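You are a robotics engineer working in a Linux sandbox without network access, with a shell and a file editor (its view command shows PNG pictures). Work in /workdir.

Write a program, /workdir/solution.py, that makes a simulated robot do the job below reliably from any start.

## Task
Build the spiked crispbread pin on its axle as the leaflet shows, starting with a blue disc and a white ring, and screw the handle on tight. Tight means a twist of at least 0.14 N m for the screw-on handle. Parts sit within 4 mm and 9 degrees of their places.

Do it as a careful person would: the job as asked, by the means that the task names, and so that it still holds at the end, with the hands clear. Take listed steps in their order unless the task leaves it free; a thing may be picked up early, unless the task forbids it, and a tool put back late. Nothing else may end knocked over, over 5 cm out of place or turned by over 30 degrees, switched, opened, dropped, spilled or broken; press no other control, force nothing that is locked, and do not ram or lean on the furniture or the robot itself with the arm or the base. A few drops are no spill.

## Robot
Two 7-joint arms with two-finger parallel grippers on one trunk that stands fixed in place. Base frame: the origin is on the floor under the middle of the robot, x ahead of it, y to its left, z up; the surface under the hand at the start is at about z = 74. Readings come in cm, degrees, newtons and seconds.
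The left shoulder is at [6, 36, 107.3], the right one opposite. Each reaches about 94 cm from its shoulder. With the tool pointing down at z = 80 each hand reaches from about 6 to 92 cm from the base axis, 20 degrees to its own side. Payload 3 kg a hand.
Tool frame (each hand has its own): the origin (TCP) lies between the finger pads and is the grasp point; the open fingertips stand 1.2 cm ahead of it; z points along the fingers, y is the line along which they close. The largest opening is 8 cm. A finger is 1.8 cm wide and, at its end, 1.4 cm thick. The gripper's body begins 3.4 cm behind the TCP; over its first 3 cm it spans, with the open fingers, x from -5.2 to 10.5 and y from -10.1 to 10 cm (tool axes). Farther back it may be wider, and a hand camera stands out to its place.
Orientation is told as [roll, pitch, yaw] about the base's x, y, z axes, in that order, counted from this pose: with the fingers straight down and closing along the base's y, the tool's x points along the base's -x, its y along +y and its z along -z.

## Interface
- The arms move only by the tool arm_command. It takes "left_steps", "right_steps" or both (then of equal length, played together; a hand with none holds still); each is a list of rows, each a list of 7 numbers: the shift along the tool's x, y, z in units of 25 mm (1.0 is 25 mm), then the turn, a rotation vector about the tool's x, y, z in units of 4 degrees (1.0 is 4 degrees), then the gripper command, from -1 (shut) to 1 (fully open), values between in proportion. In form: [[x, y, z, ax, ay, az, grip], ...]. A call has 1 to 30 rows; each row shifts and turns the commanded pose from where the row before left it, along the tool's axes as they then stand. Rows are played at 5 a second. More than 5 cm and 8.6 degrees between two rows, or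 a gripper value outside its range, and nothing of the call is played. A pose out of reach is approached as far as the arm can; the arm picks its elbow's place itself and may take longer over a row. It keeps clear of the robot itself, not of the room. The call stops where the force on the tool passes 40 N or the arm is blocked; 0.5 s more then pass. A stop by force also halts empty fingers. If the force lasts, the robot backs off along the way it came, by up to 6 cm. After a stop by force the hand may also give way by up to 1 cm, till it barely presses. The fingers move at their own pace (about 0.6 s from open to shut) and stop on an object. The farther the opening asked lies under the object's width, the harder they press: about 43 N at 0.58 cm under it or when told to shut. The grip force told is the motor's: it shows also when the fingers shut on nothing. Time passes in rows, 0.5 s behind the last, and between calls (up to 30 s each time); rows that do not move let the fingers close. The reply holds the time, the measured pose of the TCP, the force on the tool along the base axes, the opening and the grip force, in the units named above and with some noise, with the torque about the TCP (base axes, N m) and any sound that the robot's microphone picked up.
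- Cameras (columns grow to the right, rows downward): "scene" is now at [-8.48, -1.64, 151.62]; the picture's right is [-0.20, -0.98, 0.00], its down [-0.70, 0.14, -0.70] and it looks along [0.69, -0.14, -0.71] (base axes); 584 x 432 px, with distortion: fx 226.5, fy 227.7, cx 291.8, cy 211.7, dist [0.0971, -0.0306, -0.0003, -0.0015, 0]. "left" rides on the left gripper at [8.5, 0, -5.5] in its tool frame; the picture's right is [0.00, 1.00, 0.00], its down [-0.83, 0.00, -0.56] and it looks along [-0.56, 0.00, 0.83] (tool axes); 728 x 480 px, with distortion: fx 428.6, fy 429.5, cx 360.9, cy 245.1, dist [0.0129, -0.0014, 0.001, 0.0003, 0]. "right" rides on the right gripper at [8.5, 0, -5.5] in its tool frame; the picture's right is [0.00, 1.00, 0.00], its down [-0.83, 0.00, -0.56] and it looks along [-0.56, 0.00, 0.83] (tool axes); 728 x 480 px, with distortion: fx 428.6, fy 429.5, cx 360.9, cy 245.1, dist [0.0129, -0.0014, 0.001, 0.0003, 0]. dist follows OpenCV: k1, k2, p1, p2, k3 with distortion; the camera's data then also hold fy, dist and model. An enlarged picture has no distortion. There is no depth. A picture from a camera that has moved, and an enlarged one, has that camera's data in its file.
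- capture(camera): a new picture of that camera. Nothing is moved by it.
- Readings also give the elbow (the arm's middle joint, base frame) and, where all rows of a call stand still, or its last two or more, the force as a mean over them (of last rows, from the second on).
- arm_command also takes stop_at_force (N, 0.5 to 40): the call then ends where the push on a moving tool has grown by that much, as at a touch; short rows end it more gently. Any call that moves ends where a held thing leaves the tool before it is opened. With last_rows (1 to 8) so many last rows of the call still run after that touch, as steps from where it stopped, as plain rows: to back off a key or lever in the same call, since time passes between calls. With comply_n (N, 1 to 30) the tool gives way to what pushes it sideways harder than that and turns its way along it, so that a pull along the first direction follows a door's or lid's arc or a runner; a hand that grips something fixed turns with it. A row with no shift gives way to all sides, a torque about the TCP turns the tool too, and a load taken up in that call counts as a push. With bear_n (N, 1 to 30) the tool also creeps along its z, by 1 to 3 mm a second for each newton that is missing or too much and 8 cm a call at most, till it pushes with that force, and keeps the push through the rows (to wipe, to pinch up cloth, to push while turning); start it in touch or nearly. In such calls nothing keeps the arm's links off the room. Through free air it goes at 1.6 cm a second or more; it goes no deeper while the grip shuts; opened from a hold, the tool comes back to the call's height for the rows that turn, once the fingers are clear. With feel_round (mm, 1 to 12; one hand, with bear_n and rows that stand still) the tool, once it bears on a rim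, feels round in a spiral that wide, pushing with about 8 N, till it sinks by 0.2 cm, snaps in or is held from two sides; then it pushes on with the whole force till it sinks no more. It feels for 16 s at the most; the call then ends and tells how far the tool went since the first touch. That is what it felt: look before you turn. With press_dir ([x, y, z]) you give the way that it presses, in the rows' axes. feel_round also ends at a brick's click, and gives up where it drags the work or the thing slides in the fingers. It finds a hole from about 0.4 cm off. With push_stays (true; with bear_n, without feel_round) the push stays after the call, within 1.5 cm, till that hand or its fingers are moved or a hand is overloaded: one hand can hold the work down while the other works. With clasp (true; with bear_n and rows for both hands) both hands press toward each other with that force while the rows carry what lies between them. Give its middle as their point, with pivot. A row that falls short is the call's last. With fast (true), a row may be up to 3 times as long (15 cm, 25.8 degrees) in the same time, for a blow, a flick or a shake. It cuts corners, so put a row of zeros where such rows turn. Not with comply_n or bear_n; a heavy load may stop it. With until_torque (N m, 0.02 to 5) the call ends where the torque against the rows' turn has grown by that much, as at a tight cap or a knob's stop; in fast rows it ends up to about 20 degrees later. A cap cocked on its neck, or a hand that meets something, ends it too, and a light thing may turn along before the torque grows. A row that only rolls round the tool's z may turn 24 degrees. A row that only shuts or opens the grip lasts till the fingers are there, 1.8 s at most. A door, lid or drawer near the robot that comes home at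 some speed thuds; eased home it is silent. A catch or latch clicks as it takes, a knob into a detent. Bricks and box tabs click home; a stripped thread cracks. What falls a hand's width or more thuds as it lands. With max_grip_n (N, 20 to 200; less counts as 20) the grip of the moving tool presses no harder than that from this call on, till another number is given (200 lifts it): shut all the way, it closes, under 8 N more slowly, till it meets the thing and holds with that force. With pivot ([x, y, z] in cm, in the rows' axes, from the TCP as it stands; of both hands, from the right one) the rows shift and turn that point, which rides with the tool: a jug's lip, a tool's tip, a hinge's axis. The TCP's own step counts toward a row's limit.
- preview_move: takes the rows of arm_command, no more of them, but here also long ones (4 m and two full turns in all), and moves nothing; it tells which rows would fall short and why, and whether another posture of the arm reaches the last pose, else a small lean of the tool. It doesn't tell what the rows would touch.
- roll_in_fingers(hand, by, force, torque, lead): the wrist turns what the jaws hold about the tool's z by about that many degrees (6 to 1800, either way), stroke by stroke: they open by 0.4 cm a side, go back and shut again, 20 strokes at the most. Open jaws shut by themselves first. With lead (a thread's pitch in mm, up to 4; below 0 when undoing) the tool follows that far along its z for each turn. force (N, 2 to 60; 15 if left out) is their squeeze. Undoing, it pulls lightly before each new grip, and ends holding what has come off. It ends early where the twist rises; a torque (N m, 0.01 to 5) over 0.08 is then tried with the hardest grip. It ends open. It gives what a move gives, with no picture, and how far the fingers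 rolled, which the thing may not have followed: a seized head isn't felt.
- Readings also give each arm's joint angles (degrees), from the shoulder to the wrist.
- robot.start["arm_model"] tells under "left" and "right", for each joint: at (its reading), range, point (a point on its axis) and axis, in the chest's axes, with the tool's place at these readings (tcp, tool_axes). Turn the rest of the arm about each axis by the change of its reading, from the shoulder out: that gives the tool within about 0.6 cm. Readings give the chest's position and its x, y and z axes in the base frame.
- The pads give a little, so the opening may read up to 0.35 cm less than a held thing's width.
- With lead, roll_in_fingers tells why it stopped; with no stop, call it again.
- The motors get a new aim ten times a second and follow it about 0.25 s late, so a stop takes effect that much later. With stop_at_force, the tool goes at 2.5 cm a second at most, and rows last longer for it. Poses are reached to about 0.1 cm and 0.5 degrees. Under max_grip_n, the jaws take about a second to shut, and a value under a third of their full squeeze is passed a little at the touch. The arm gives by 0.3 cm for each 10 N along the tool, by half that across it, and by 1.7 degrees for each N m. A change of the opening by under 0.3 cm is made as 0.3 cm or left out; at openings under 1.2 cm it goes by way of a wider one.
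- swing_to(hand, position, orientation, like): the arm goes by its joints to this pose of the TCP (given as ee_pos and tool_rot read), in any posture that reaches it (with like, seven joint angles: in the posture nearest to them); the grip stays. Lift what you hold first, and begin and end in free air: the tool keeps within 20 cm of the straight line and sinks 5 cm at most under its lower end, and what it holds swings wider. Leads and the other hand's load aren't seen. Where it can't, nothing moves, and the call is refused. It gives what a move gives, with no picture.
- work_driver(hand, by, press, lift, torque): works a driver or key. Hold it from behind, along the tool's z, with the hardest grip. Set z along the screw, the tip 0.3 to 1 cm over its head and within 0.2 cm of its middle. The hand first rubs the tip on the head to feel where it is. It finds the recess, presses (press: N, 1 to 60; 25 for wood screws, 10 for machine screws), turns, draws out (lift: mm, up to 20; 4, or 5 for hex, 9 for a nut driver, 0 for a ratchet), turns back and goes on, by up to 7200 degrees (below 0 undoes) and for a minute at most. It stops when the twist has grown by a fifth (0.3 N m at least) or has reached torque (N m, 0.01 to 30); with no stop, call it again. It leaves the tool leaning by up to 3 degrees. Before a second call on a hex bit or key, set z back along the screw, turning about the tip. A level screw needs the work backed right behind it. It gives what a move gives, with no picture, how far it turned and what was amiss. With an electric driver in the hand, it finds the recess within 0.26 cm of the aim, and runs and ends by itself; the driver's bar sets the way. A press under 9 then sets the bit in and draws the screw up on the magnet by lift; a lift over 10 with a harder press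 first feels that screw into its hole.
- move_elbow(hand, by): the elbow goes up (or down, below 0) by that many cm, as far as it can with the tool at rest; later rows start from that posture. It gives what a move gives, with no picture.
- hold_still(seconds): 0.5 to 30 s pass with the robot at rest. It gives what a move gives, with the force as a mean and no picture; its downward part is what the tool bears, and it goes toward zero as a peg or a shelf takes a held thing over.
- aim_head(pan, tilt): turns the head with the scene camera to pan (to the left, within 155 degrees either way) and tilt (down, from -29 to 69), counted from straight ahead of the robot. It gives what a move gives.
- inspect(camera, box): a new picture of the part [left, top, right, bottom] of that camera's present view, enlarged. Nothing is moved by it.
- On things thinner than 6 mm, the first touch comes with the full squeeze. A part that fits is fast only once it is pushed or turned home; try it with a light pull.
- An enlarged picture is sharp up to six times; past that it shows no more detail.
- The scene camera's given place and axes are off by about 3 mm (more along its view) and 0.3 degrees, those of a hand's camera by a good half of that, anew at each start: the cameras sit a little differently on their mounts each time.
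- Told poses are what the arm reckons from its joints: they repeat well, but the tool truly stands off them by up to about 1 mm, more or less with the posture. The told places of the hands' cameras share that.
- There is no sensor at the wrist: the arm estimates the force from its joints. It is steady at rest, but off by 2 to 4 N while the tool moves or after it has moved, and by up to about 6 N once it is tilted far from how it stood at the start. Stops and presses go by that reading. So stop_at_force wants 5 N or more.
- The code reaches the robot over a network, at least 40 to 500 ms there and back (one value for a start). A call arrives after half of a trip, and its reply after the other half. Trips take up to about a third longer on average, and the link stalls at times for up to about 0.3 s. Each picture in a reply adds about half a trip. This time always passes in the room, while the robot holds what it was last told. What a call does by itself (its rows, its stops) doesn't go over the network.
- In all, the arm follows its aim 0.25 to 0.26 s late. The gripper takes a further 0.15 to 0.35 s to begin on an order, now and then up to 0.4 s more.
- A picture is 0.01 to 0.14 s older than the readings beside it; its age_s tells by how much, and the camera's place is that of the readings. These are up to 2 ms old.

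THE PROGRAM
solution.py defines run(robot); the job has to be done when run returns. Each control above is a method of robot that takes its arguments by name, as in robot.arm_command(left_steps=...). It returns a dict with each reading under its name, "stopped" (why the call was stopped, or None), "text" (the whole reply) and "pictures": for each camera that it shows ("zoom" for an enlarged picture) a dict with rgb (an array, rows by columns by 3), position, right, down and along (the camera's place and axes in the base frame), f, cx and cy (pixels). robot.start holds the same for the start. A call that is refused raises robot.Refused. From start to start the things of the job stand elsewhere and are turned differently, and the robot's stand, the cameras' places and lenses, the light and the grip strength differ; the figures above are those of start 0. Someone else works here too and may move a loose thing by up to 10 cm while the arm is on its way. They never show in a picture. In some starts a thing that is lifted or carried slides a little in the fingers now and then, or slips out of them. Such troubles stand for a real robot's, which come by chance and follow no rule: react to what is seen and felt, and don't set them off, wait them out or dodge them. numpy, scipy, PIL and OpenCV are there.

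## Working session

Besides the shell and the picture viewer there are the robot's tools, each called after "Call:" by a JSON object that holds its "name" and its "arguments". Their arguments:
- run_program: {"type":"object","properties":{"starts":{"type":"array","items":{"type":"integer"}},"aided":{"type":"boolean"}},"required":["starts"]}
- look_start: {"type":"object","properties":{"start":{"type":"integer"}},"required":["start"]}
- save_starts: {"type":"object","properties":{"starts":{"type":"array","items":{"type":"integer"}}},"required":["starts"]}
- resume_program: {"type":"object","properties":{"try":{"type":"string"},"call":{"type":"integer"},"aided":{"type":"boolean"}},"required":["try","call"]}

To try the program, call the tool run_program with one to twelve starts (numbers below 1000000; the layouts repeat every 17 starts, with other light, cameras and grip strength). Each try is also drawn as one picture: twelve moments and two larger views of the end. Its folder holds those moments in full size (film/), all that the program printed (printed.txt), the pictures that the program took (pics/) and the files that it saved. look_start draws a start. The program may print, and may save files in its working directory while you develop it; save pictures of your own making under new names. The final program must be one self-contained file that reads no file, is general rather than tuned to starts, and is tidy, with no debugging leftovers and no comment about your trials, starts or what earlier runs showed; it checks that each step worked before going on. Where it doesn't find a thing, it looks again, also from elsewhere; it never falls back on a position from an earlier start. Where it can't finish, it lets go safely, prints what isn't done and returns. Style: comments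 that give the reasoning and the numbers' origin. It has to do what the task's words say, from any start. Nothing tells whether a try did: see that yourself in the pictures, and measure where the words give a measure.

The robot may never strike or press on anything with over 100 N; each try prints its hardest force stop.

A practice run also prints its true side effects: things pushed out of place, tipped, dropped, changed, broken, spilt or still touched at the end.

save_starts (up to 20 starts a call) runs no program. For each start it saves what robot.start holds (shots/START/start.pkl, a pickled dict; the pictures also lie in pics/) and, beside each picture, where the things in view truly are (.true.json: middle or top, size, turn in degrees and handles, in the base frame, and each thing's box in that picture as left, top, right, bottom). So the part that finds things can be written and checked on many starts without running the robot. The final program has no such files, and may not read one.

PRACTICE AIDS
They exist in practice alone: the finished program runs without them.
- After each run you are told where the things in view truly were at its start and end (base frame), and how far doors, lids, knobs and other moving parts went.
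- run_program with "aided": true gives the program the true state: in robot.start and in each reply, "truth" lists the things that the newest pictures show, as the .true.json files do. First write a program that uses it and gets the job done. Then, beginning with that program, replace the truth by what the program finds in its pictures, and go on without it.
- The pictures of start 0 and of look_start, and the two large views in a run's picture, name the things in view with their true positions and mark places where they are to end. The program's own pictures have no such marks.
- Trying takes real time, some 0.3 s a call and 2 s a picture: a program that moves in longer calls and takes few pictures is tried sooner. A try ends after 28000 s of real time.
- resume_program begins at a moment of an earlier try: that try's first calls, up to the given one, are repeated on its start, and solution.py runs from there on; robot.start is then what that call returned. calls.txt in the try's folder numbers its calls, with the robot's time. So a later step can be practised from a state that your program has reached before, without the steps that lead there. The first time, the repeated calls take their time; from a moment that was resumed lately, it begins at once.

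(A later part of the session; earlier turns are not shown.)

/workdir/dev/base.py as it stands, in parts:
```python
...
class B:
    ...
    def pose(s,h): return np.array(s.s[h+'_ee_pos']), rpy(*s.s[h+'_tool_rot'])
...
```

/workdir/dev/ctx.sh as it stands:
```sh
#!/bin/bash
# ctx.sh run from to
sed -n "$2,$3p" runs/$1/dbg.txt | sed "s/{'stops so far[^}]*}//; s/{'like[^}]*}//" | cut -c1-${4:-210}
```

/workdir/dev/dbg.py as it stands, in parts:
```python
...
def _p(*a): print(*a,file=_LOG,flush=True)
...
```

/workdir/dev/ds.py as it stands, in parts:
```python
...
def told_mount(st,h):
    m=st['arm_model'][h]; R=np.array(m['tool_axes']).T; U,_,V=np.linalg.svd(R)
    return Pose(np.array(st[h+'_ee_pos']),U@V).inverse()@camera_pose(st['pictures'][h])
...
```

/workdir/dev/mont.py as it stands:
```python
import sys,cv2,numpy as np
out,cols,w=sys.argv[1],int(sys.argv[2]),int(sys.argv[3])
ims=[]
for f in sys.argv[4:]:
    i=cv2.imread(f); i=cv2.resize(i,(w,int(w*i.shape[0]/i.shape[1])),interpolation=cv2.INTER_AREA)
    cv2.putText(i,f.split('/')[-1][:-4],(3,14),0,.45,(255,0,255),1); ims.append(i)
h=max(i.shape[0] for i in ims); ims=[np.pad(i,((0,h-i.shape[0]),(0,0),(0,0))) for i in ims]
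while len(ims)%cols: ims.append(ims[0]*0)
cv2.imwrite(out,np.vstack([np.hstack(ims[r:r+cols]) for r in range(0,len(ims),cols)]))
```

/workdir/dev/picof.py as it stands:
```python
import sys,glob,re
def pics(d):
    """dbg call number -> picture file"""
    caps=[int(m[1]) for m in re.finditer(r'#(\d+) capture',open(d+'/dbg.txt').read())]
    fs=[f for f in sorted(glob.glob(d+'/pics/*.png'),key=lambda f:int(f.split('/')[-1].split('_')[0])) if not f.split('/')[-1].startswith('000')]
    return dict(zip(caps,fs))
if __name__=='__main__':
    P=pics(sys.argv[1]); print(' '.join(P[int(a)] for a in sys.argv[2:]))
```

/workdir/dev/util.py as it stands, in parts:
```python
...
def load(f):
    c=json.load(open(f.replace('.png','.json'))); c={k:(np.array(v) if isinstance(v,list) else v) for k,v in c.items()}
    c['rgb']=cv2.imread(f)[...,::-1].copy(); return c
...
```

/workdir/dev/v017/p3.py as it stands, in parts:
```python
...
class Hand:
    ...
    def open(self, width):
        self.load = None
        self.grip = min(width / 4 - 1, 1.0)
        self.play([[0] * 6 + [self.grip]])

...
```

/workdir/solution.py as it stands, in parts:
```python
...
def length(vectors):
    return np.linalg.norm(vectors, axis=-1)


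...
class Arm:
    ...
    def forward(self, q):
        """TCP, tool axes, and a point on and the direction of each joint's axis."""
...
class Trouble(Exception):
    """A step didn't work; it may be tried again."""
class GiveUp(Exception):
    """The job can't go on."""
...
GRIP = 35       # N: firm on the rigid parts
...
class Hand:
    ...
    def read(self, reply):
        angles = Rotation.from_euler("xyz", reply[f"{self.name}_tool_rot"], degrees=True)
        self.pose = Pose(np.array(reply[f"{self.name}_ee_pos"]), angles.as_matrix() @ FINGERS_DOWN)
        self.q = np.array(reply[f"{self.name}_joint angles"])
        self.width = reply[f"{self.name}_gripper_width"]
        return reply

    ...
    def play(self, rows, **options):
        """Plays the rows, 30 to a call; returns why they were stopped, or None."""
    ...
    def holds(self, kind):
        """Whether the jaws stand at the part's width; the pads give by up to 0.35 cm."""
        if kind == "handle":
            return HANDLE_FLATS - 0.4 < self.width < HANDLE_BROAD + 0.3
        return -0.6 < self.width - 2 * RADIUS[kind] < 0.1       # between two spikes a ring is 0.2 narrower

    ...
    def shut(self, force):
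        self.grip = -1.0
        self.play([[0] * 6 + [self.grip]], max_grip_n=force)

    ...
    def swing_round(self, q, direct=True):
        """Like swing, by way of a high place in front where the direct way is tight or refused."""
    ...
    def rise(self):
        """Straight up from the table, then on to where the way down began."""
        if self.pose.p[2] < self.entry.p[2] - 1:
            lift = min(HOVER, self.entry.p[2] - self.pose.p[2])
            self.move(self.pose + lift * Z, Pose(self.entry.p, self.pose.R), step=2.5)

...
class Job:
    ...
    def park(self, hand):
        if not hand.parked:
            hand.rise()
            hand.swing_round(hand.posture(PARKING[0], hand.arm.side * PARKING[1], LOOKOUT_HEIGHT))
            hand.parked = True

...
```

```bash
cd /workdir; cat runs/017_start118/pics/002_*.json | head -40; cat dev/ds.py; python - <<'E'
import glob,json,numpy as np
d='runs/017_start118'
for f in sorted(glob.glob(d+'/pics/*.json'),key=lambda f:int(f.split('/')[-1].split('_')[0]))[3:]:
    j=json.load(open(f)); print(f.split('/')[-1][:-5], np.round(j['position']).astype(int).tolist(), end=' | ')
E
```

```text
{"position": [39.06, -25.03, 116.83], "right": [0.0031, 1.0, 0.0003], "down": [0.9941, -0.0031, 0.1086], "along": [0.1086, 0.0, -0.9941], "f": 428.6, "cx": 360.9, "cy": 245.1, "fy": 429.5, "dist": [0.0129, -0.0014, 0.001, 0.0003, 0], "model": "radial", "age_s": 0.053}import pickle,json,glob,sys,time
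exec(open('/workdir/dev/p1.py').read())
def told_mount(st,h):
    m=st['arm_model'][h]; R=np.array(m['tool_axes']).T; U,_,V=np.linalg.svd(R)
    return Pose(np.array(st[h+'_ee_pos']),U@V).inverse()@camera_pose(st['pictures'][h])
def loadpic(f):
    c=json.load(open(f.replace('.png','.json'))); c={k:(np.array(v) if isinstance(v,list) else v) for k,v in c.items()}
    c['rgb']=cv2.imread(f)[...,::-1].copy(); return c
def draw(view,items,s=1,crop=None):
    im=np.clip(view.rgb,0,255).astype(np.uint8)[...,::-1]; im=cv2.resize(im,None,fx=s,fy=s,interpolation=cv2.INTER_CUBIC)
    for shape,pose,*txt in items:
        b,view.blinds=view.blinds,(view.blinds if shape.solids else [])
        pts,n,_=view.outline(shape,pose); view.blinds=b
        for u in view.project(pose(pts)): cv2.circle(im,tuple(np.round((u+.5)*s-.5).astype(int)),0 if s<2 else 1,(255,0,255),-1)
        if txt: cv2.putText(im,txt[0],tuple(np.round(view.project(pose.p)*s).astype(int)),0,.45,(0,0,255),1)
    if crop: im=im[crop[1]*s:crop[3]*s,crop[0]*s:crop[2]*s]
    return im
def sheet(ims,cols,f='/workdir/pics/m1.png'):
    h=max(i.shape[0] for i in ims); w=max(i.shape[1] for i in ims); ims=[np.pad(i,((0,h-i.shape[0]),(0,w-i.shape[1]),(0,0))) for i in ims]
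    while len(ims)%cols: ims.append(ims[0]*0)
    cv2.imwrite(f,np.vstack([np.hstack(ims[r:r+cols]) for r in range(0,len(ims),cols)]))
np.set_printoptions(precision=2,suppress=True,linewidth=170)
KIND={'end disc':'disc','white spiked ring':'white ring','green spiked ring':'green ring','ring spacer':'spacer','screw-on handle':'handle','pin axle':'axle'}
LEAF={0:(105.1,-8.4,-93),3:(102.7,7.2,-89),4:(99.1,.8,-93),5:(95.3,-13.5,-88),9:(91.8,-8.8,-95),11:(103.1,7.5,-93),12:(90.1,-19.9,-87),15:(93.8,-11.6,-92),16:(105,9.5,-90)}
def things(i):
    T={}
    for c in ['scene','left','right']:
        for t in json.load(open(f'/workdir/shots/{i}/pics/000_{c}.true.json'))['things']: T[(t['name'],tuple(t['centre']))]=t
    return list(T.values())
def part_yaw(p): return azimuth(p.pose.R[:,2] if p.kind=='handle' else p.pose.R[:,0])
002_right [39, -25, 117] | 004_left [39, 25, 117] | 006_left [52, 21, 114] | 009_right [51, -21, 114] | 013_left [63, 0, 111] | 017_right [63, 0, 111] | 023_left [90, 10, 91] | 029_left [87, 16, 91] | 036_left [84, 23, 89] | 042_left [82, 26, 89] | 049_left [91, 27, 91] | 055_left [88, 30, 91] | 063_right [92, -4, 93] | 069_right [89, -10, 92] | 075_right [81, -18, 87] | 081_right [75, -21, 86] | 087_right [39, -25, 117] | 090_right [52, -21, 114] | 095_left [39, 25, 117] | 098_left [59, 29, 88] | 103_left [59, 29, 81] | 109_left [63, 0, 104] | 114_left [63, 0, 110] | 118_left [46, 13, 88] | 122_left [46, 13, 81] | 128_left [64, 2, 104] | 135_left [64, 2, 111] | 139_left [68, 37, 88] | 143_left [68, 37, 81] | 148_left [68, 37, 110] | 150_left [68, 37, 88] | 154_left [68, 37, 81] | 159_left [68, 37, 111] | 161_left [68, 37, 88] | 165_left [68, 37, 81] | 172_left [63, 0, 104] | 177_left [63, 0, 110] | 181_left [75, 23, 88] | 185_left [75, 25, 81] | 191_left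 [65, -4, 104] | 198_left [65, -4, 111] | 201_left [70, 20, 88] | 207_left [70, 20, 81] | 212_left [63, 0, 104] | 218_left [63, 0, 110] | 221_left [65, 20, 88] | 225_left [65, 20, 81] | 232_left [64, 2, 104] | 237_left [64, 2, 110] | 240_left [75, 35, 88] | 245_left [75, 35, 81] | 250_left [63, 0, 104] | 255_left [63, 0, 110] | 260_right [43, 17, 88] | 265_right [43, 17, 81] | 272_right [51, 12, 112] | 277_left [48, 9, 88] | 281_left [48, 9, 81] | 287_left [63, 0, 104] | 292_left [63, 0, 111] | 297_right [68, -27, 88] | 301_right [68, -26, 81] | 309_right [63, 0, 111] | 313_right [55, -24, 88] | 317_right [55, -24, 81] | 322_right [63, 2, 104] | 328_right [64, 2, 110] | 333_left [72, 11, 88] | 337_left [72, 11, 81] | 345_left [63, 0, 104] | 350_left [63, 0, 111] | 355_right [86, -14, 88] | 360_right [86, -14, 81] | 365_right [64, 4, 104] | 372_right [64, 4, 111] | 376_right [50, -1, 88] | 382_right [50, -1, 81] | 390_right [63, 0, 104] | 396_right [63, 0, 110] | 400_right [82, -15, 93] | 402_right [82, -15, 86] | 408_right [43, -9, 84] | 413_right [43, -9, 84] | 417_right [39, -25, 117] | 421_right [44, -8, 91] | 423_right [44, -7, 84] | 431_right [80, -3, 107] | 572_right [79, -4, 110] | 
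```

```bash
cd /workdir; sed -n 205,240p runs/017_start118/calls.txt | tr '\n' ';'; echo; grep -c capture runs/017_start118/calls.txt; grep -n capture runs/017_start118/calls.txt | sed -n 43,50p; P=runs/017_start118/pics; python dev/mont.py /tmp/m.png 3 480 $P/255_left.png $P/260_right.png $P/265_right.png $P/272_right.png $P/277_left.png $P/309_right.png
```

```text
205 445.2 s capture;206 450.0 s swing_to;207 453.0 s arm_command;208 453.1 s capture;209 455.3 s arm_command;210 458.9 s arm_command;211 459.8 s arm_command;212 459.9 s capture;213 461.7 s arm_command;214 465.0 s arm_command;215 466.7 s swing_to;216 468.2 s arm_command;217 468.3 s capture;218 469.2 s arm_command;219 472.3 s arm_command;220 473.5 s arm_command;221 475.1 s arm_command;222 475.2 s capture;223 480.4 s swing_to;224 483.9 s swing_to;225 486.9 s arm_command;226 487.0 s capture;227 488.7 s arm_command;228 492.9 s arm_command;229 493.8 s arm_command;230 494.6 s arm_command;231 494.7 s capture;232 496.6 s arm_command;233 500.0 s arm_command;234 501.1 s swing_to;235 503.5 s arm_command;236 504.9 s arm_command;237 506.0 s arm_command;238 506.1 s capture;239 511.2 s swing_to;240 513.3 s swing_to;
88
177:177 398.5 s capture
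182:182 406.8 s capture
187:187 413.9 s capture
190:190 422.1 s capture
194:194 428.6 s capture
200:200 438.2 s capture
205:205 445.2 s capture
208:208 453.1 s capture
```

View /tmp/m.png

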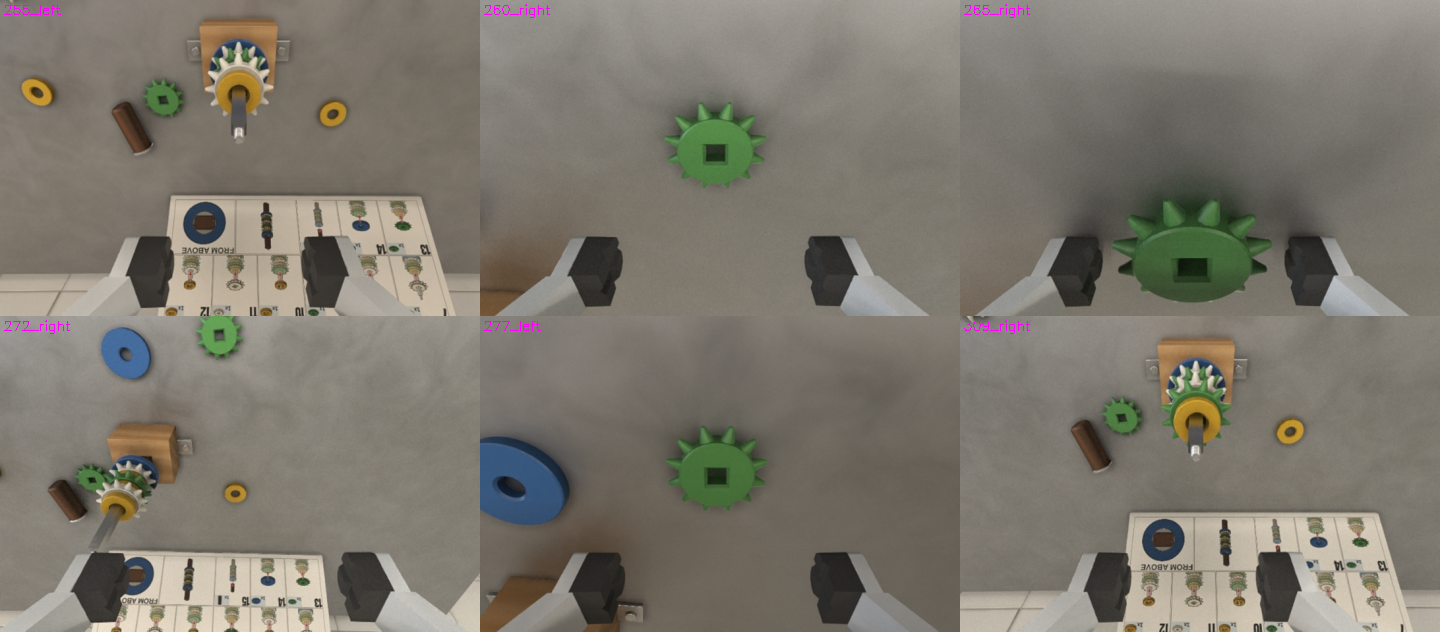

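```bash
cd /workdir; cat build.sh; cat > dev/inject.py <<'E'


# ======== practice only: lets go of the load at random moments of a swing, logs where it lands ========
_swing0=Job.swing; _DROPS=[0]; _RNG=[None]
def _odd(robot):
    r=robot.capture(camera='scene')
    for t in r.get('truth') or []:
        if 'axle' in t['name'] or 'leaflet' in t['name']: continue
        yield t
def _swing(s,hand,q):
    if _RNG[0] is None: _RNG[0]=np.random.default_rng(int(abs(hand.told_mount.p.sum()+hand.robot.start['pictures']['scene']['f'])*1000))
    g=_RNG[0]
    if hand.load and hand.holds(hand.load.kind) and _DROPS[0]<10 and g.random()<0.5:
        for o in s.hands:
            if o is not hand: s.park(o)
        hand.rise(); hand.parked=False
        a,b=hand.pose.p,hand.arm.forward(q[None])[0][0]; d=length(b-a); u=g.uniform(.1,1)
        v=min(6*u*(1-u)*d/2,24); f=max(0,3*u*u-2*u**3-v*.3/max(d,1))
        hand.swing_round(hand.q+f*(q-hand.q))
        step=(b-a)/max(d,1)*min(v*.2,(1-f)*d/3)@hand.pose.R/2.5
        before={tuple(np.round(t['centre'])) for t in _odd(hand.robot)}
        gr=min((hand.width+1.5)/4-1,1); kind=hand.load.kind
        hand.play([[*step,0,0,0,gr]]*3+[[0]*6+[gr]]*6); hand.shut(GRIP); _DROPS[0]+=1
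        _p(f'DROP {kind} u {u:.2f} v {v:.0f} from {hand.pose.p-s.room.stand.p} ->',[(t['name'],(np.array(t['centre'])-s.room.stand.p).round(1).tolist(),t['tilt']) for t in _odd(hand.robot) if tuple(np.round(t['centre'])) not in before and KINDS[t['name']]==kind])
        hand.entry=hand.pose
        raise Trouble('injected drop')
    return _swing0(s,hand,q)
KINDS={'end disc':'disc','white spiked ring':'white ring','green spiked ring':'green ring','ring spacer':'spacer','screw-on handle':'handle'}
Job.swing=_swing
Job.screw_handle=lambda s,h:(_ for _ in ()).throw(GiveUp('test ends here'))
E
cat dev/dbg.py dev/inject.py > /tmp/hooks.py; ./build.sh /tmp/hooks.py; python -c "import ast;ast.parse(open('solution.py').read())"
```

```text
#!/bin/sh
cd /workdir; cat dev/p1.py dev/p2.py dev/p3.py "$@" > solution.py; python3 -c "import ast;ast.parse(open('/workdir/solution.py').read())"; wc -l solution.py
1767 solution.py
```

Call:
{"name": "run_program", "arguments": {"starts": [1,2,5,8,12,13], "aided": true}}

```text
start 1: the program ran to its end; ended at 895 s after 572 calls; force stops 0; side effects: docker spacer2 on the floor; picture: runs/018_start1/film.png
truly, at the start (base frame, cm): end disc middle [75.8, -6.7, 74.4], turned 13.0 degrees; white spiked ring middle [43.3, -15.8, 74.5], turned -37.0 degrees; ring spacer middle [53.3, -14.7, 74.4], turned -148.0 degrees; green spiked ring middle [45.3, 4.3, 74.5], turned 129.0 degrees; ring spacer middle [72.6, -34.8, 74.4], turned -12.0 degrees; white spiked ring middle [41.9, -26.9, 74.5], turned -52.0 degrees; ring spacer middle [55.7, 2.0, 74.4], turned -62.0 degrees; green spiked ring middle [56.1, 12.7, 74.5], turned 151.0 degrees; ring spacer middle [50.4, -6.5, 74.4], turned -108.0 degrees;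 white spiked ring middle [58.1, -23.1, 74.5], turned -38.0 degrees; ring spacer middle [68.7, 28.1, 74.4], turned 120.0 degrees; green spiked ring middle [66.8, 18.2, 74.5], turned -102.0 degrees; end disc middle [61.0, -35.1, 74.4], turned 123.0 degrees; screw-on handle middle [61.2, -46.3, 75.5], turned -72.0 degrees; pin axle middle [62.0, -10.0, 85.4], turned -90.0 degrees
truly, at the end (base frame, cm): end disc middle [72.7, -0.6, 74.4], turned 13.0 degrees; white spiked ring middle [62.0, -10.0, 87.2], turned -1.0 degrees; green spiked ring middle [54.4, -2.6, 74.5], turned 130.0 degrees; ring spacer middle [61.9, -10.1, 86.2], turned -12.0 degrees; white spiked ring middle [62.0, -10.0, 91.2], turned 3.0 degrees; ring spacer middle [62.0, -10.0, 88.2], turned -137.0 degrees; green spiked ring middle [62.0, -10.0, 85.2], turned -178.0 degrees; ring spacer middle [62.0, -10.1, 84.2], turned -76.0 degrees; white spiked ring middle [62.0, -10.1, 83.2], turned -89.0 degrees; ring spacer middle [62.0, -10.0, 90.2], turned 8.0 degrees; green spiked ring middle [62.0, -10.0, 89.2], turned 178.0 degrees; end disc middle [62.1, -10.1, 82.2], turned 80.0 degrees; screw-on handle middle [61.2, -46.3, 75.5], turned -72.0 degrees
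Trying again: the green ring slipped out of the fingers.
Trying again: the spacer slipped out of the fingers.
Trying again: the white ring slipped out of the fingers.
Trying again: the green ring slipped out of the fingers.
Trying again: the spacer slipped out of the fingers.
Not done: no loose spacer is to be seen on the table. Still to go on the axle: spacer, green ring, disc, handle. The handle is not screwed tight.
calls 572 wall 843s cpu 140s

start 2: the program ran to its end; ended at 1427 s after 652 calls; force stops 1, the hardest at 40 N; side effects: docker spacer2 on the floor; picture: runs/018_start2/film.png
truly, at the start (base frame, cm): end disc middle [41.8, 10.9, 74.4], turned -128.0 degrees; white spiked ring middle [53.8, 10.5, 74.5], turned -162.0 degrees; ring spacer middle [68.8, -4.4, 74.4], turned 101.0 degrees; green spiked ring middle [56.6, 24.1, 74.5], turned 9.0 degrees; ring spacer middle [55.5, -27.0, 74.4], turned -2.0 degrees; white spiked ring middle [62.2, -42.1, 74.5], turned 6.0 degrees; ring spacer middle [69.8, 8.7, 74.4], turned -82.0 degrees; green spiked ring middle [63.4, -15.8, 74.5], turned 94.0 degrees; ring spacer middle [71.4, -18.6, 74.4], turned -12.0 degrees; white spiked ring middle [67.1, -28.1, 74.5], turned -148.0 degrees; ring spacer middle [61.8, 7.8, 74.4], turned -113.0 degrees; green spiked ring middle [45.8, 23.1, 74.5], turned 170.0 degrees; end disc middle [49.2, -14.3, 74.4], turned 133.0 degrees; screw-on handle middle [72.4, -10.9, 75.5], turned 175.0 degrees; pin axle middle [57.0, -5.0, 85.4], turned -90.0 degrees
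truly, at the end (base frame, cm): end disc middle [56.9, -5.1, 82.2], turned -129.0 degrees; white spiked ring middle [57.0, -5.0, 91.2], turned -180.0 degrees; green spiked ring middle [57.0, -5.0, 85.2], turned 0.0 degrees; white spiked ring middle [57.0, -5.0, 83.2], turned -1.0 degrees; green spiked ring middle [57.0, -5.0, 89.2], turned 0.0 degrees; white spiked ring middle [57.0, -5.0, 87.2], turned -90.0 degrees; green spiked ring middle [45.8, 23.1, 74.5], turned 170.0 degrees; end disc middle [49.2, -14.3, 74.4], turned 133.0 degrees; screw-on handle middle [72.4, -10.9, 75.5], turned 176.0 degrees
Trying again: the spacer slipped out of the fingers.
Trying again: the spacer slipped out of the fingers.
Trying again: the left hand didn't get through: stopped in row 12 (left hand): the held thing left the tool; the commanded pose is now the measured one.
Trying again: the spacer slipped out of the fingers.
Trying again: the spacer slipped out of the fingers.
Trying again: the spacer slipped out of the fingers.
Trying again: the spacer slipped out of the fingers.
Trying again: the spacer slipped out of the fingers.
Trying again: the spacer slipped out of the fingers.
Trying again: the left hand didn't get through: stopped in row 6 (left hand): the held thing left the tool; the commanded pose is now the measured one.
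Trying again: the spacer slipped out of the fingers.
Not done: no loose spacer is to be seen on the table. Still to go on the axle: spacer, green ring, disc, handle. The handle is not screwed tight.
calls 652 wall 1283s cpu 234s

start 5: the program ran to its end; ended at 1422 s after 640 calls; force stops 0; side effects: none; picture: runs/018_start5/film.png
truly, at the start (base frame, cm): end disc middle [46.1, 5.6, 74.4], turned -75.0 degrees; white spiked ring middle [75.8, -30.3, 74.5], turned 123.0 degrees; ring spacer middle [69.7, -20.6, 74.4], turned -143.0 degrees; green spiked ring middle [54.3, -20.8, 74.5], turned 51.0 degrees; ring spacer middle [70.6, -46.5, 74.4], turned -44.0 degrees; white spiked ring middle [64.3, -34.0, 74.5], turned -31.0 degrees; ring spacer middle [62.2, 24.1, 74.4], turned -152.0 degrees; green spiked ring middle [55.0, 10.7, 74.5], turned 75.0 degrees; ring spacer middle [80.0, -10.5, 74.4], turned 140.0 degrees; white spiked ring middle [70.1, -10.3, 74.5], turned 59.0 degrees; ring spacer middle [34.6, 9.7, 74.4], turned 51.0 degrees; green spiked ring middle [68.0, 15.7, 74.5], turned -126.0 degrees; end disc middle [50.0, -38.3, 74.4], turned 152.0 degrees; screw-on handle middle [72.5, -1.0, 75.5], turned -136.0 degrees; pin axle middle [62.0, -10.0, 85.4], turned -90.0 degrees
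truly, at the end (base frame, cm): end disc middle [62.1, -10.0, 82.2], turned -76.0 degrees; white spiked ring middle [62.0, -10.0, 87.2], turned -93.0 degrees; green spiked ring middle [62.1, -9.9, 93.1], turned 89.0 degrees; ring spacer middle [62.1, -10.0, 84.2], turned -45.0 degrees; white spiked ring middle [62.1, -10.0, 83.2], turned 89.0 degrees; ring spacer middle [62.0, -10.0, 86.2], turned -154.0 degrees; green spiked ring middle [62.0, -10.0, 89.2], turned 90.0 degrees; white spiked ring middle [62.1, -10.0, 91.1], turned 90.0 degrees; green spiked ring middle [62.0, -10.0, 85.2], turned -90.0 degrees; end disc middle [62.0, -10.0, 94.1], turned 152.0 degrees; screw-on handle middle [62.0, -10.0, 98.9], turned 5.0 degrees
Trying again: injected drop.
Trying again: the white ring slipped out of the fingers.
Trying again: the white ring slipped out of the fingers.
Trying again: the white ring slipped out of the fingers.
Trying again: the white ring slipped out of the fingers.
Trying again: the white ring slipped out of the fingers.
Trying again: the spacer slipped out of the fingers.
Trying again: the green ring slipped out of the fingers.
Trying again: the green ring slipped out of the fingers.
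Trying again: the green ring slipped out of the fingers.
Not done: test ends here. Still to go on the axle: nothing. The handle is not screwed tight.
calls 640 wall 1303s cpu 224s

start 8: the program ran to its end; ended at 2935 s after 1681 calls; force stops 1, the hardest at 40 N; side effects: docker disc12 on the floor; picture: runs/018_start8/film.png
truly, at the start (base frame, cm): end disc middle [40.5, 20.0, 74.4], turned -95.0 degrees; white spiked ring middle [36.5, -2.4, 74.5], turned 121.0 degrees; ring spacer middle [81.3, 25.3, 74.4], turned -129.0 degrees; green spiked ring middle [57.7, 11.9, 74.5], turned 86.0 degrees; ring spacer middle [76.0, -18.0, 74.4], turned -103.0 degrees; white spiked ring middle [40.2, -20.4, 74.5], turned 163.0 degrees; ring spacer middle [73.6, 1.4, 74.4], turned -66.0 degrees; green spiked ring middle [79.1, 36.4, 74.5], turned -3.0 degrees; ring spacer middle [49.2, -8.9, 74.4], turned 62.0 degrees; white spiked ring middle [62.4, -15.1, 74.5], turned 35.0 degrees; ring spacer middle [74.0, 21.8, 74.4], turned 72.0 degrees; green spiked ring middle [66.6, 15.7, 74.5], turned 165.0 degrees; end disc middle [56.0, -26.8, 74.4], turned 170.0 degrees; screw-on handle middle [79.7, 14.0, 75.5], turned -46.0 degrees; pin axle middle [62.0, 0.0, 85.4], turned -90.0 degrees
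truly, at the end (base frame, cm): end disc middle [62.0, -0.1, 82.2], turned -85.0 degrees; white spiked ring middle [62.0, -0.1, 83.2], turned -180.0 degrees; green spiked ring middle [62.0, 0.0, 89.2], turned -90.0 degrees; white spiked ring middle [62.0, 0.0, 87.2], turned -179.0 degrees; green spiked ring middle [62.0, 0.0, 93.1], turned 0.0 degrees; white spiked ring middle [62.0, -0.1, 91.1], turned 0.0 degrees; green spiked ring middle [62.0, 0.0, 85.2], turned 90.0 degrees; screw-on handle middle [79.7, 14.0, 75.5], turned -46.0 degrees
Trying again: the disc slipped out of the fingers.
Trying again: the disc slipped out of the fingers.
Trying again: the green ring slipped out of the fingers.
Trying again: the green ring is no longer where it was seen.
Trying again: the green ring isn't between the fingers.
Trying again: the green ring slipped out of the fingers.
Trying again: the green ring slipped out of the fingers.
Trying again: the white ring slipped out of the fingers.
Trying again: the white ring slipped out of the fingers.
Trying again: the spacer slipped out of the fingers.
Not done: no loose disc is to be seen on the table. Still to go on the axle: disc, handle. The handle is not screwed tight.
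calls 1681 wall 2518s cpu 462s

start 12: the program ran to its end; ended at 1508 s after 676 calls; force stops 0; side effects: none; picture: runs/018_start12/film.png
truly, at the start (base frame, cm): end disc middle [65.7, 28.4, 74.4], turned 153.0 degrees; white spiked ring middle [38.1, -14.2, 74.5], turned 174.0 degrees; ring spacer middle [54.4, 7.0, 74.4], turned -90.0 degrees; green spiked ring middle [71.0, 11.5, 74.5], turned 101.0 degrees; ring spacer middle [72.4, 3.6, 74.4], turned -136.0 degrees; white spiked ring middle [72.3, -35.2, 74.5], turned 78.0 degrees; ring spacer middle [57.4, -22.2, 74.4], turned -146.0 degrees; green spiked ring middle [43.9, -3.9, 74.5], turned 1.0 degrees; ring spacer middle [49.9, -38.3, 74.4], turned 29.0 degrees; white spiked ring middle [33.2, -24.7, 74.5], turned -149.0 degrees; ring spacer middle [73.7, -12.9, 74.4], turned -178.0 degrees; green spiked ring middle [69.1, -4.8, 74.5], turned 80.0 degrees; end disc middle [49.1, -23.8, 74.4], turned 146.0 degrees; screw-on handle middle [67.2, -18.4, 75.5], turned 7.0 degrees; pin axle middle [57.0, -10.0, 85.4], turned -90.0 degrees
truly, at the end (base frame, cm): end disc middle [57.0, -10.0, 94.1], turned -44.0 degrees; white spiked ring middle [57.0, -10.0, 91.1], turned 89.0 degrees; green spiked ring middle [57.0, -10.0, 93.1], turned 90.0 degrees; ring spacer middle [57.0, -9.9, 88.2], turned -116.0 degrees; white spiked ring middle [57.0, -9.9, 83.2], turned 90.0 degrees; green spiked ring middle [57.0, -10.0, 85.2], turned 1.0 degrees; white spiked ring middle [57.0, -10.0, 87.2], turned -92.0 degrees; green spiked ring middle [57.0, -10.0, 89.2], turned 90.0 degrees; end disc middle [57.0, -10.0, 82.2], turned 119.0 degrees; screw-on handle middle [57.0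, -10.0, 98.9], turned 3.0 degrees
Trying again: injected drop.
Trying again: injected drop.
Trying again: the disc slipped out of the fingers.
Trying again: the disc slipped out of the fingers.
Trying again: the spacer slipped out of the fingers.
Trying again: the spacer isn't between the fingers.
Trying again: the spacer is no longer where it was seen.
Trying again: the spacer slipped out of the fingers.
Trying again: the spacer slipped out of the fingers.
Trying again: the white ring slipped out of the fingers.
Trying again: the white ring is no longer where it was seen.
Trying again: the white ring slipped out of the fingers.
Trying again: the white ring slipped out of the fingers.
Not done: test ends here. Still to go on the axle: nothing. The handle is not screwed tight.
calls 676 wall 1360s cpu 206s

start 13: the program ran to its end; ended at 964 s after 534 calls; force stops 0; side effects: none; picture: runs/018_start13/film.png
truly, at the start (base frame, cm): end disc middle [63.6, 38.7, 74.4], turned -164.0 degrees; white spiked ring middle [42.4, -8.8, 74.5], turned 20.0 degrees; ring spacer middle [70.2, -2.7, 74.4], turned -122.0 degrees; green spiked ring middle [49.7, 38.4, 74.5], turned 165.0 degrees; ring spacer middle [77.4, -4.4, 74.4], turned -150.0 degrees; white spiked ring middle [47.3, -18.7, 74.5], turned -146.0 degrees; ring spacer middle [47.8, 21.7, 74.4], turned 122.0 degrees; green spiked ring middle [53.4, -1.8, 74.5], turned -98.0 degrees; ring spacer middle [73.5, -20.9, 74.4], turned -50.0 degrees; white spiked ring middle [44.8, 10.9, 74.5], turned -118.0 degrees; ring spacer middle [57.5, 19.6, 74.4], turned 17.0 degrees; green spiked ring middle [70.5, 17.6, 74.5], turned -130.0 degrees; end disc middle [63.0, -16.1, 74.4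], turned 155.0 degrees; screw-on handle middle [72.7, -12.2, 75.5], turned -178.0 degrees; pin axle middle [62.0, 5.0, 85.4], turned -90.0 degrees
truly, at the end (base frame, cm): end disc middle [62.0, 4.9, 82.2], turned -164.0 degrees; white spiked ring middle [62.0, 4.9, 83.2], turned 1.0 degrees; ring spacer middle [62.0, 5.1, 92.1], turned 133.0 degrees; green spiked ring middle [62.0, 5.0, 85.2], turned 176.0 degrees; ring spacer middle [62.1, 5.1, 88.2], turned 167.0 degrees; white spiked ring middle [62.0, 5.0, 87.2], turned -91.0 degrees; ring spacer middle [62.0, 4.9, 84.2], turned 117.0 degrees; green spiked ring middle [62.0, 4.9, 93.1], turned -90.0 degrees; ring spacer middle [62.0, 5.0, 90.2], turned -17.0 degrees; white spiked ring middle [62.0, 5.0, 91.1], turned -89.0 degrees; ring spacer middle [62.1, 5.0, 86.2], turned -76.0 degrees; green spiked ring middle [62.0, 5.0, 89.2], turned -180.0 degrees; end disc middle [61.9, 5.0, 94.1], turned -154.0 degrees; screw-on handle middle [64.8, -16.5, 75.3], turned -28.0 degrees
Trying again: the disc isn't between the fingers.
Trying again: the disc slipped out of the fingers.
Trying again: the spacer slipped out of the fingers.
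Trying again: the spacer slipped out of the fingers.
Trying again: the spacer slipped out of the fingers.
Trying again: there is no room to put the handle down.
Trying again: injected drop.
Trying again: there is no room to put the handle down.
Trying again: there is no room to put the handle down.
Trying again: injected drop.
Trying again: there is no room to put the handle down.
Trying again: there is no room to put the handle down.
Trying again: injected drop.
Not done: a step failed again and again. Still to go on the axle: handle. The handle is not screwed tight.
calls 534 wall 923s cpu 152s
```

```bash
cd /workdir; grep -h "^DROP" runs/018_start{1,2,5,8,12,13}/dbg.txt | sed "s/'[a-z -]*', //g" | cut -c1-150; grep -n "the force on the tool pas\|40 N" runs/018_*/dbg.txt | grep -v stop_at_force | cut -c1-260 | head
```

```text
DROP green ring u 0.40 v 16 from [-7.    6.58 31.08] -> [([-7.5, 7.4, 0.5], 0)]
DROP spacer u 0.91 v 9 from [ 1.13 -0.14 31.13] -> [([10.0, 3.3, 0.4], 180)]
DROP white ring u 0.25 v 11 from [-12.26  -3.91  30.99] -> []
DROP green ring u 0.67 v 19 from [ 2.23  1.5  31.28] -> []
DROP spacer u 0.61 v 9 from [-0.59 -1.54 31.39] -> []
DROP spacer u 0.78 v 7 from [-1.45  1.88 25.73] -> [([0.1, -0.1, 16.2], 180)]
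DROP spacer u 0.21 v 9 from [ 8.9   9.61 30.95] -> []
DROP spacer u 0.35 v 9 from [ 2.48  6.52 30.98] -> []
DROP spacer u 0.42 v 13 from [ 7.19  3.72 31.62] -> [([7.8, -6.2, 0.4], 180)]
DROP spacer u 0.50 v 15 from [ 4.26 -3.03 31.16] -> []
DROP spacer u 0.10 v 5 from [  5.03 -15.29  30.97] -> [([8.4, -16.2, 0.4], 180)]
DROP spacer u 0.90 v 4 from [ 0.06  0.28 30.64] -> []
DROP spacer u 0.31 v 21 from [  3.2  -19.28  30.94] -> []
DROP spacer u 0.15 v 11 from [  3.   -20.56  30.92] -> [([4.1, -22.6, 0.4], 180)]
DROP spacer u 0.81 v 6 from [-1.54 -1.41 27.43] -> [([-4.7, -87.6, -73.6], 180)]
DROP spacer u 0.56 v 24 from [-9.33 21.19 30.2 ] -> [([-10.6, 14.1, 0.4], 0)]
DROP white ring u 0.34 v 16 from [  1.56 -13.04  31.03] -> [([4.0, -19.3, 0.5], 180)]
DROP white ring u 0.10 v 5 from [  3.47 -16.32  31.08] -> []
DROP white ring u 0.92 v 5 from [ 0.26  0.32 31.13] -> []
DROP white ring u 0.41 v 17 from [ 8.06 -5.65 31.36] -> []
DROP white ring u 0.50 v 24 from [-3.55  7.87 31.04] -> []
DROP spacer u 0.61 v 24 from [-1.41  5.06 30.94] -> []
DROP green ring u 0.83 v 4 from [ 0.15  0.01 31.04] -> []
DROP green ring u 0.24 v 12 from [-4.59 14.14 31.06] -> []
DROP green ring u 0.55 v 20 from [ 2.68  5.03 31.23] -> []
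DROP disc u 0.74 v 15 from [ 1.32 -0.05 31.14] -> [([3.7, -165.5, -71.1], 90)]
DROP disc u 0.56 v 22 from [-2.92  4.73 31.12] -> [([-12.2, 11.9, 0.4], 0)]
DROP disc u 0.99 v 0 from [ 0.02  0.02 31.08] -> [([-0.0, 0.0, 8.3], 0)]
DROP green ring u 0.60 v 12 from [ 0.27  2.56 31.38] -> [([8.2, 17.6, 1.2], 18)]
DROP green ring u 0.78 v 24 from [ 3.19 -1.99 31.32] -> [([17.6, -3.7, 0.5], 180)]
DROP green ring u 0.60 v 12 from [ 1.29  2.05 31.18] -> []
DROP white ring u 0.45 v 11 from [ 0.36 -5.4  31.08] -> []
DROP white ring u 0.13 v 4 from [-0.05 -9.41 30.98] -> []
DROP spacer u 0.38 v 18 from [ 6.14  9.97 31.06] -> []
DROP spacer u 0.57 v 24 from [-4.91 21.48 30.25] -> [([-4.5, 20.8, 0.4], 0)]
DROP green ring u 0.99 v 1 from [ 8.77 53.09 30.93] -> [([8.8, 53.1, 0.5], 0)]
DROP disc u 0.93 v 8 from [ 0.93 -0.15 31.09] -> [([13.3, 11.2, 0.4], 0)]
DROP disc u 0.25 v 10 from [ 8.67  7.45 30.97] -> [([10.2, 8.7, 0.4], 0)]
DROP spacer u 0.17 v 5 from [ 5.24 -7.83 30.97] -> [([-21.2, -28.0, 0.4], 0)]
DROP spacer u 0.37 v 15 from [ 4.4  -9.32 30.52] -> [([4.4, -15.8, 0.4], 0)]
DROP spacer u 0.10 v 5 from [  3.63 -13.15  31.  ] -> [([3.7, -14.0, 0.4], 0)]
DROP white ring u 0.91 v 5 from [ 0.06 -0.38 31.15] -> [([-25.7, -15.0, 0.5], 0), ([-28.8, -9.1, 0.5], 0)]
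DROP white ring u 0.19 v 14 from [-20.88  -6.46  30.96] -> [([-24.5, -7.8, 0.5], 0)]
DROP white ring u 0.22 v 13 from [-15.19  -9.05  31.02] -> [([-17.9, -10.6, 0.5], 0)]
DROP disc u 0.75 v 15 from [ 1.53 -0.1  31.26] -> [([12.0, -11.9, 0.4], 180)]
DROP spacer u 0.76 v 8 from [ 0.57  0.27 31.25] -> [([18.1, -0.3, 0.4], 0)]
DROP spacer u 0.88 v 9 from [ 0.63  0.26 31.07] -> [([21.6, -13.1, 0.4], 0)]
DROP spacer u 0.16 v 10 from [ 10.85 -15.91  30.97] -> []
DROP handle u 0.30 v 20 from [ -3.45 -18.06  31.15] -> [([5.3, -19.0, 1.3], 95)]
DROP handle u 0.98 v 0 from [  0.59 -21.38  31.05] -> [([2.6, -20.9, 1.3], 95)]
DROP handle u 0.18 v 0 from [  1.5  -23.57  30.93] -> [([2.8, -21.5, 1.3], 95)]
runs/018_start2/dbg.txt:532:  #379 t905.3 arm_c r n11 [72.66, 4.72, 76.62] [5.9, 0.2, 15.0] F [0.7, -1.7, 2.2] T -0.05 w 7.99 0.0 q [30, 68, 0, 56, 6, 55, 12] {'bear_n': 8, 'press_dir': [-0.0, -0.12, 0.99]} stopped in row 11 (right hand): the force on the tool
```

```bash
cd /workdir; dev/ctx.sh 018_start2 524 540 230; grep -n "stopped in row" runs/018_start8/dbg.txt | grep -v "stop_at_force\|held thing" | cut -c1-330; grep -n '!!' runs/018_start8/dbg.txt runs/018_start12/dbg.txt | grep -v "< add\|injected" | cut -c1-120
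```

```text
  #372 t874.7 arm_c r n4 [73.34, -1.55, 83.52] [6.8, 0.0, 15.1] F [1.6, -0.8, 1.0] T 0.05 w 7.99 0.0 q [41, 56, -22, 71, 30, 57, -4]   
> drag spacer@[74.38 -4.72 74.37] way(right [74.   -0.78 76.55] [ 7.  0. 15.] room 2.3 shift [-1.81  6.76  0.  ])
  #373 t891.0 arm_c r n9 [73.4, -1.84, 105.02] [6.7, 0.0, 15.1] F [1.3, -1.0, 0.0] T 0.06 w 7.99 0.3 q [40, 44, -26, 60, 25, 79, 1]   
  #374 t892.9 swing r n0 [73.98, -0.76, 104.92] [6.9, 0.2, 15.1] F [2.0, 0.0, 0.8] T -0.01 w 7.99 0.1 q [26, 45, 0, 55, 7, 79, 9]   
  #375 t896.1 arm_c r n11 [74.08, -0.76, 83.58] [7.2, -0.3, 15.1] F [0.1, -2.5, 0.7] T -0.06 w 7.99 0.0 q [26, 56, 1, 68, 8, 55, 6]   
  #376 capture right
  #377 t898.7 arm_c r n3 [74.04, -0.77, 78.08] [6.8, 0.1, 14.7] F [3.0, -1.0, -0.5] T -0.1 w 7.99 0.2 q [26, 62, 1, 65, 8, 52, 7]   
  #378 t902.3 arm_c r n14 [74.09, -0.78, 76.7] [6.7, 0.1, 14.7] F [1.2, -1.6, 0.7] T -0.02 w 7.99 0.1 q [26, 64, 1, 64, 8, 52, 7] {'stop_at_force': 7} stopped in row 13 (right hand): the force on the tool changed by as mu 
  #379 t905.3 arm_c r n11 [72.66, 4.72, 76.62] [5.9, 0.2, 15.0] F [0.7, -1.7, 2.2] T -0.05 w 7.99 0.0 q [30, 68, 0, 56, 6, 55, 12] {'bear_n': 8, 'press_dir': [-0.0, -0.12, 0.99]} stopped in row 11 (right hand): the force on the to
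  #380 t907.2 arm_c r n4 [72.72, 4.6, 83.62] [6.3, 0.0, 15.0] F [1.0, 0.2, -0.3] T -0.13 w 7.99 0.0 q [30, 60, 1, 61, 6, 58, 12]   
  #381 capture right
  #382 t909.5 arm_c r n3 [74.05, -0.75, 83.62] [7.0, 0.1, 15.1] F [1.7, -0.5, 1.6] T -0.09 w 7.99 0.0 q [25, 56, 1, 68, 7, 56, 7]   
> pick spacer@[73.54  0.24 74.34] way(right [73.54  0.24 75.3 ] [ 0.  0. 15.] room 2.7 shift None)
  #383 t913.8 arm_c r n9 [74.03, -0.79, 104.95] [6.9, 0.2, 15.0] F [0.6, -1.7, -0.6] T -0.02 w 4.79 0.1 q [25, 45, 1, 55, 6, 79, 10]   
  #384 t915.8 swing r n0 [73.55, 0.31, 105.0] [-0.2, 0.0, 15.2] F [1.3, -0.4, -0.2] T -0.21 w 4.79 0.0 q [44, 51, -32, 50, 24, 84, 5]   
  #385 t919.1 arm_c r n12 [73.54, 0.3, 82.33] [0.1, 0.1, 14.9] F [1.4, -1.1, 0.6] T 0.09 w 4.79 0.1 q [45, 62, -28, 64, 28, 60, 2]   
  #386 capture right
runs/018_start8/dbg.txt:570:< pick !! Trouble('the green ring is no longer where it was seen')
runs/018_start8/dbg.txt:658:< pick !! Trouble("the green ring isn't between the fingers")
runs/018_start12/dbg.txt:288:< pick !! Trouble("the spacer isn't between the fingers")
runs/018_start12/dbg.txt:299:< pick !! Trouble('the spacer is no longer where it was seen')
runs/018_start12/dbg.txt:528:< drag !! Trouble('the white ring is no longer where it was seen')
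```

```bash
cd /workdir; n=$(grep -n "> mount_handle" runs/018_start13/dbg.txt | head -1 | cut -d: -f1); dev/ctx.sh 018_start13 $n $((n+50)) 175
```

```text
> mount_handle
> pick handle@[ 73.08 -14.56  75.28] way(left [ 71.09 -14.53  75.58] [  0.  45. 179.] room 3.0 shift None)
  #450 t824.4 swing r n0 [41.99, -45.04, 108.06] [0.0, 0.1, 0.0] F [-1.1, 1.3, -0.1] T 0.0 w 6.99 0.1 q [-14, -32, 0, 148, 0, 64, -14]   
  #451 t827.5 swing l n0 [71.06, -14.56, 105.0] [-0.3, 44.7, 178.9] F [0.0, -1.0, -1.2] T 0.16 w 8.0 0.1 q [33, 39, 11, 76, -56, 41, -105]   
  #452 t830.5 arm_c l n12 [71.21, -14.58, 82.58] [0.3, 45.3, 179.3] F [-2.1, -2.3, -1.4] T 0.21 w 4.61 0.0 q [38, 59, 1, 71, -70, 28, -84]   
  #453 capture left
  #454 t834.4 arm_c l n14 [71.09, -14.5, 75.56] [0.3, 45.3, 179.3] F [-0.6, -2.4, 2.5] T 0.27 w 4.61 0.2 q [39, 69, -1, 64, -72, 27, -80] {'stop_at_force': 7}  
  #455 capture left
    fit[pick] [ 73.16 -14.53  75.29] [ 96.7   0.1 -90.9] moved [0.01 0.01 0.03] q 0.79
  #456 t835.3 arm_c l n1 [71.22, -14.49, 75.56] [-0.3, 44.7, 179.4] F [-0.8, -3.0, -0.5] T 0.36 w 4.61 0.1 q [39, 69, 0, 64, -71, 28, -82]   
  #457 t836.1 arm_c l n1 [71.17, -14.5, 75.56] [0.4, 44.8, 178.9] F [-1.6, -1.2, 0.1] T 0.27 w 4.61 0.0 q [39, 69, 0, 64, -71, 26, -82]   
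  #458 t837.3 arm_c l n1 [71.18, -14.5, 75.56] [0.4, 44.8, 179.0] F [-1.2, -1.7, -0.3] T 0.25 w 2.81 29.1 q [39, 69, 0, 64, -71, 26, -82] {'max_grip_n': 35}  
  #459 t840.2 arm_c l n12 [70.91, -14.67, 105.05] [0.3, 44.7, 179.0] F [-1.5, -3.3, -3.0] T 0.24 w 2.81 28.7 q [33, 39, 11, 77, -56, 40, -105]   
< pick [1.21 0.   1.59] [51.9  0.5 90. ] TRUE [ 1.24 -0.01  1.58] tilt 95
> put_down  
< put_down !! Trouble('there is no room to put the handle down')
< mount_handle !! Trouble('there is no room to put the handle down')
> recover
> put_down  
  #460 t841.4 swing l n0 [70.22, -14.86, 105.08] [0.3, 44.8, 179.0] F [-1.1, -2.4, -1.4] T 0.2 w 2.81 28.6 q [34, 38, 10, 78, -56, 40, -104]   
  #461 capture scene
  #462 t844.0 arm_c l n9 [58.56, -13.04, 105.15] [0.4, 44.8, 179.0] F [-0.2, -1.9, -0.9] T 0.22 w 4.29 0.0 q [37, 20, 11, 104, -62, 38, -90]   {'heard': 'thud'}
  #463 t845.8 arm_c l n1 [58.56, -13.04, 105.15] [0.4, 44.8, 179.0] F [-0.3, -1.7, -1.1] T 0.2 w 0.0 23.3 q [37, 20, 11, 104, -62, 38, -90] {'max_grip_n': 35}  
  #464 capture scene
DROP handle u 0.30 v 20 from [ -3.45 -18.06  31.15] -> [('screw-on handle', [5.3, -19.0, 1.3], 95)]
< put_down !! Trouble('injected drop')
< recover !! Trouble('injected drop')
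> recover
  #465 t847.3 arm_c l n1 [58.56, -13.04, 105.15] [0.4, 44.8, 179.0] F [-0.4, -1.8, -0.9] T 0.22 w 8.0 0.1 q [37, 20, 11, 104, -62, 38, -90]   
  #466 capture left
> mount_handle
> pick handle@[ 67.34 -13.96  75.32] way(right [ 65.35 -13.98  75.58] [   0.    45.  -179.3] room 3.0 shift None)
  #467 t851.4 swing l n0 [42.04, 44.95, 108.0] [-0.1, -0.2, -0.3] F [-1.1, 0.2, -1.2] T 0.03 w 8.0 0.2 q [-13, -32, -1, 149, 0, 63, -14]   
  #468 t854.2 swing r n0 [65.33, -13.96, 104.99] [0.2, 45.0, -179.3] F [-0.6, -2.1, -0.9] T 0.4 w 6.99 0.0 q [20, 6, -4, 126, -68, 12, -100]   
  #469 t857.2 arm_c r n12 [65.33, -13.94, 82.66] [0.0, 45.1, -179.0] F [-2.2, -3.4, -1.1] T 0.19 w 4.61 0.1 q [22, 33, -4, 113, -129, 14, -36]   
  #470 capture right
  #471 t861.3 arm_c r n15 [65.26, -14.08, 75.54] [0.0, 45.0, -179.5] F [-0.5, -2.0, 0.7] T 0.35 w 4.61 0.0 q [19, 42, 0, 109, -136, 20, -29] {'stop_at_force': 7}  
  #472 capture right
    fit[pick] [ 67.26 -14.08  75.31] [ 96.4  -0.1 -89.3] moved [-0.03  0.03  0.05] q 0.95
  #473 t863.2 arm_c r n1 [65.26, -14.09, 75.53] [0.1, 45.0, -179.5] F [-0.6, -2.0, 0.7] T 0.36 w 2.78 29.0 q [19, 42, 0, 109, -136, 20, -28] {'max_grip_n': 35}  
  #474 t866.2 arm_c r n12 [65.34, -14.12, 104.93] [0.1, 44.9, -179.5] F [-0.3, -1.1, -2.9] T -0.02 w 2.78 29.1 q [27, 6, -10, 126, -67, 12, -101]   
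< pick [1.26 0.   1.57] [51.4  0.2 90.2] TRUE [ 1.23 -0.01  1.55] tilt 95
> put_down  
< put_down !! Trouble('there is no room to put the handle down')
< mount_handle !! Trouble('there is no room to put the handle down')
> recover
> put_down  
  #475 t867.5 swing r n0 [62.68, -16.28, 105.08] [0.0, 45.0, -179.5] F [-0.8, -1.3, -1.9] T 0.21 w 2.78 29.2 q [26, 1, -11, 132, -72, 10, -98]   
  #476 t870.7 arm_c r n13 [51.89, -20.06, 82.54] [0.1, 45.0, -179.4] F [-1.6, -1.2, -1.9] T 0.09 w 2.78 28.9 q [22, 17, -2, 140, -146, 24, -17]   
> check_load 
  #477 capture right
```

```bash
cd /workdir; sed -n 532p runs/018_start2/dbg.txt | cut -c170-; grep -n "force on the tool" runs/018_start8/dbg.txt | grep -v "changed by" | cut -c1-300;  grep -n "40 N\|blocked" runs/018_start8/dbg.txt | cut -c1-300 | head -3; python dev/mont.py /tmp/m.png 3 560 $(python dev/picof.py runs/018_start2 376 381 386)
```

```text
2, 0.99]} stopped in row 11 (right hand): the force on the tool passed its limit at 40 N (the readings are from after the stop); the commanded pose is now the measured one 
1330:  #1175 t2105.3 arm_c r n17 [40.05, -20.48, 75.21] [-0.1, 0.0, -2.3] F [1.0, 1.0, -0.4] T 0.06 w 6.99 0.1 q [-32, 32, 42, 150, -75, 21, 81] {'stop_at_force': 7} stopped in row 16 (right hand): the force on the tool passed its limit at 40 N (the readings are from after the stop); the commanded p
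1330:  #1175 t2105.3 arm_c r n17 [40.05, -20.48, 75.21] [-0.1, 0.0, -2.3] F [1.0, 1.0, -0.4] T 0.06 w 6.99 0.1 q [-32, 32, 42, 150, -75, 21, 81] {'stop_at_force': 7} stopped in row 16 (right hand): the force on the tool passed its limit at 40 N (the readings are from after the stop); the commanded p
```

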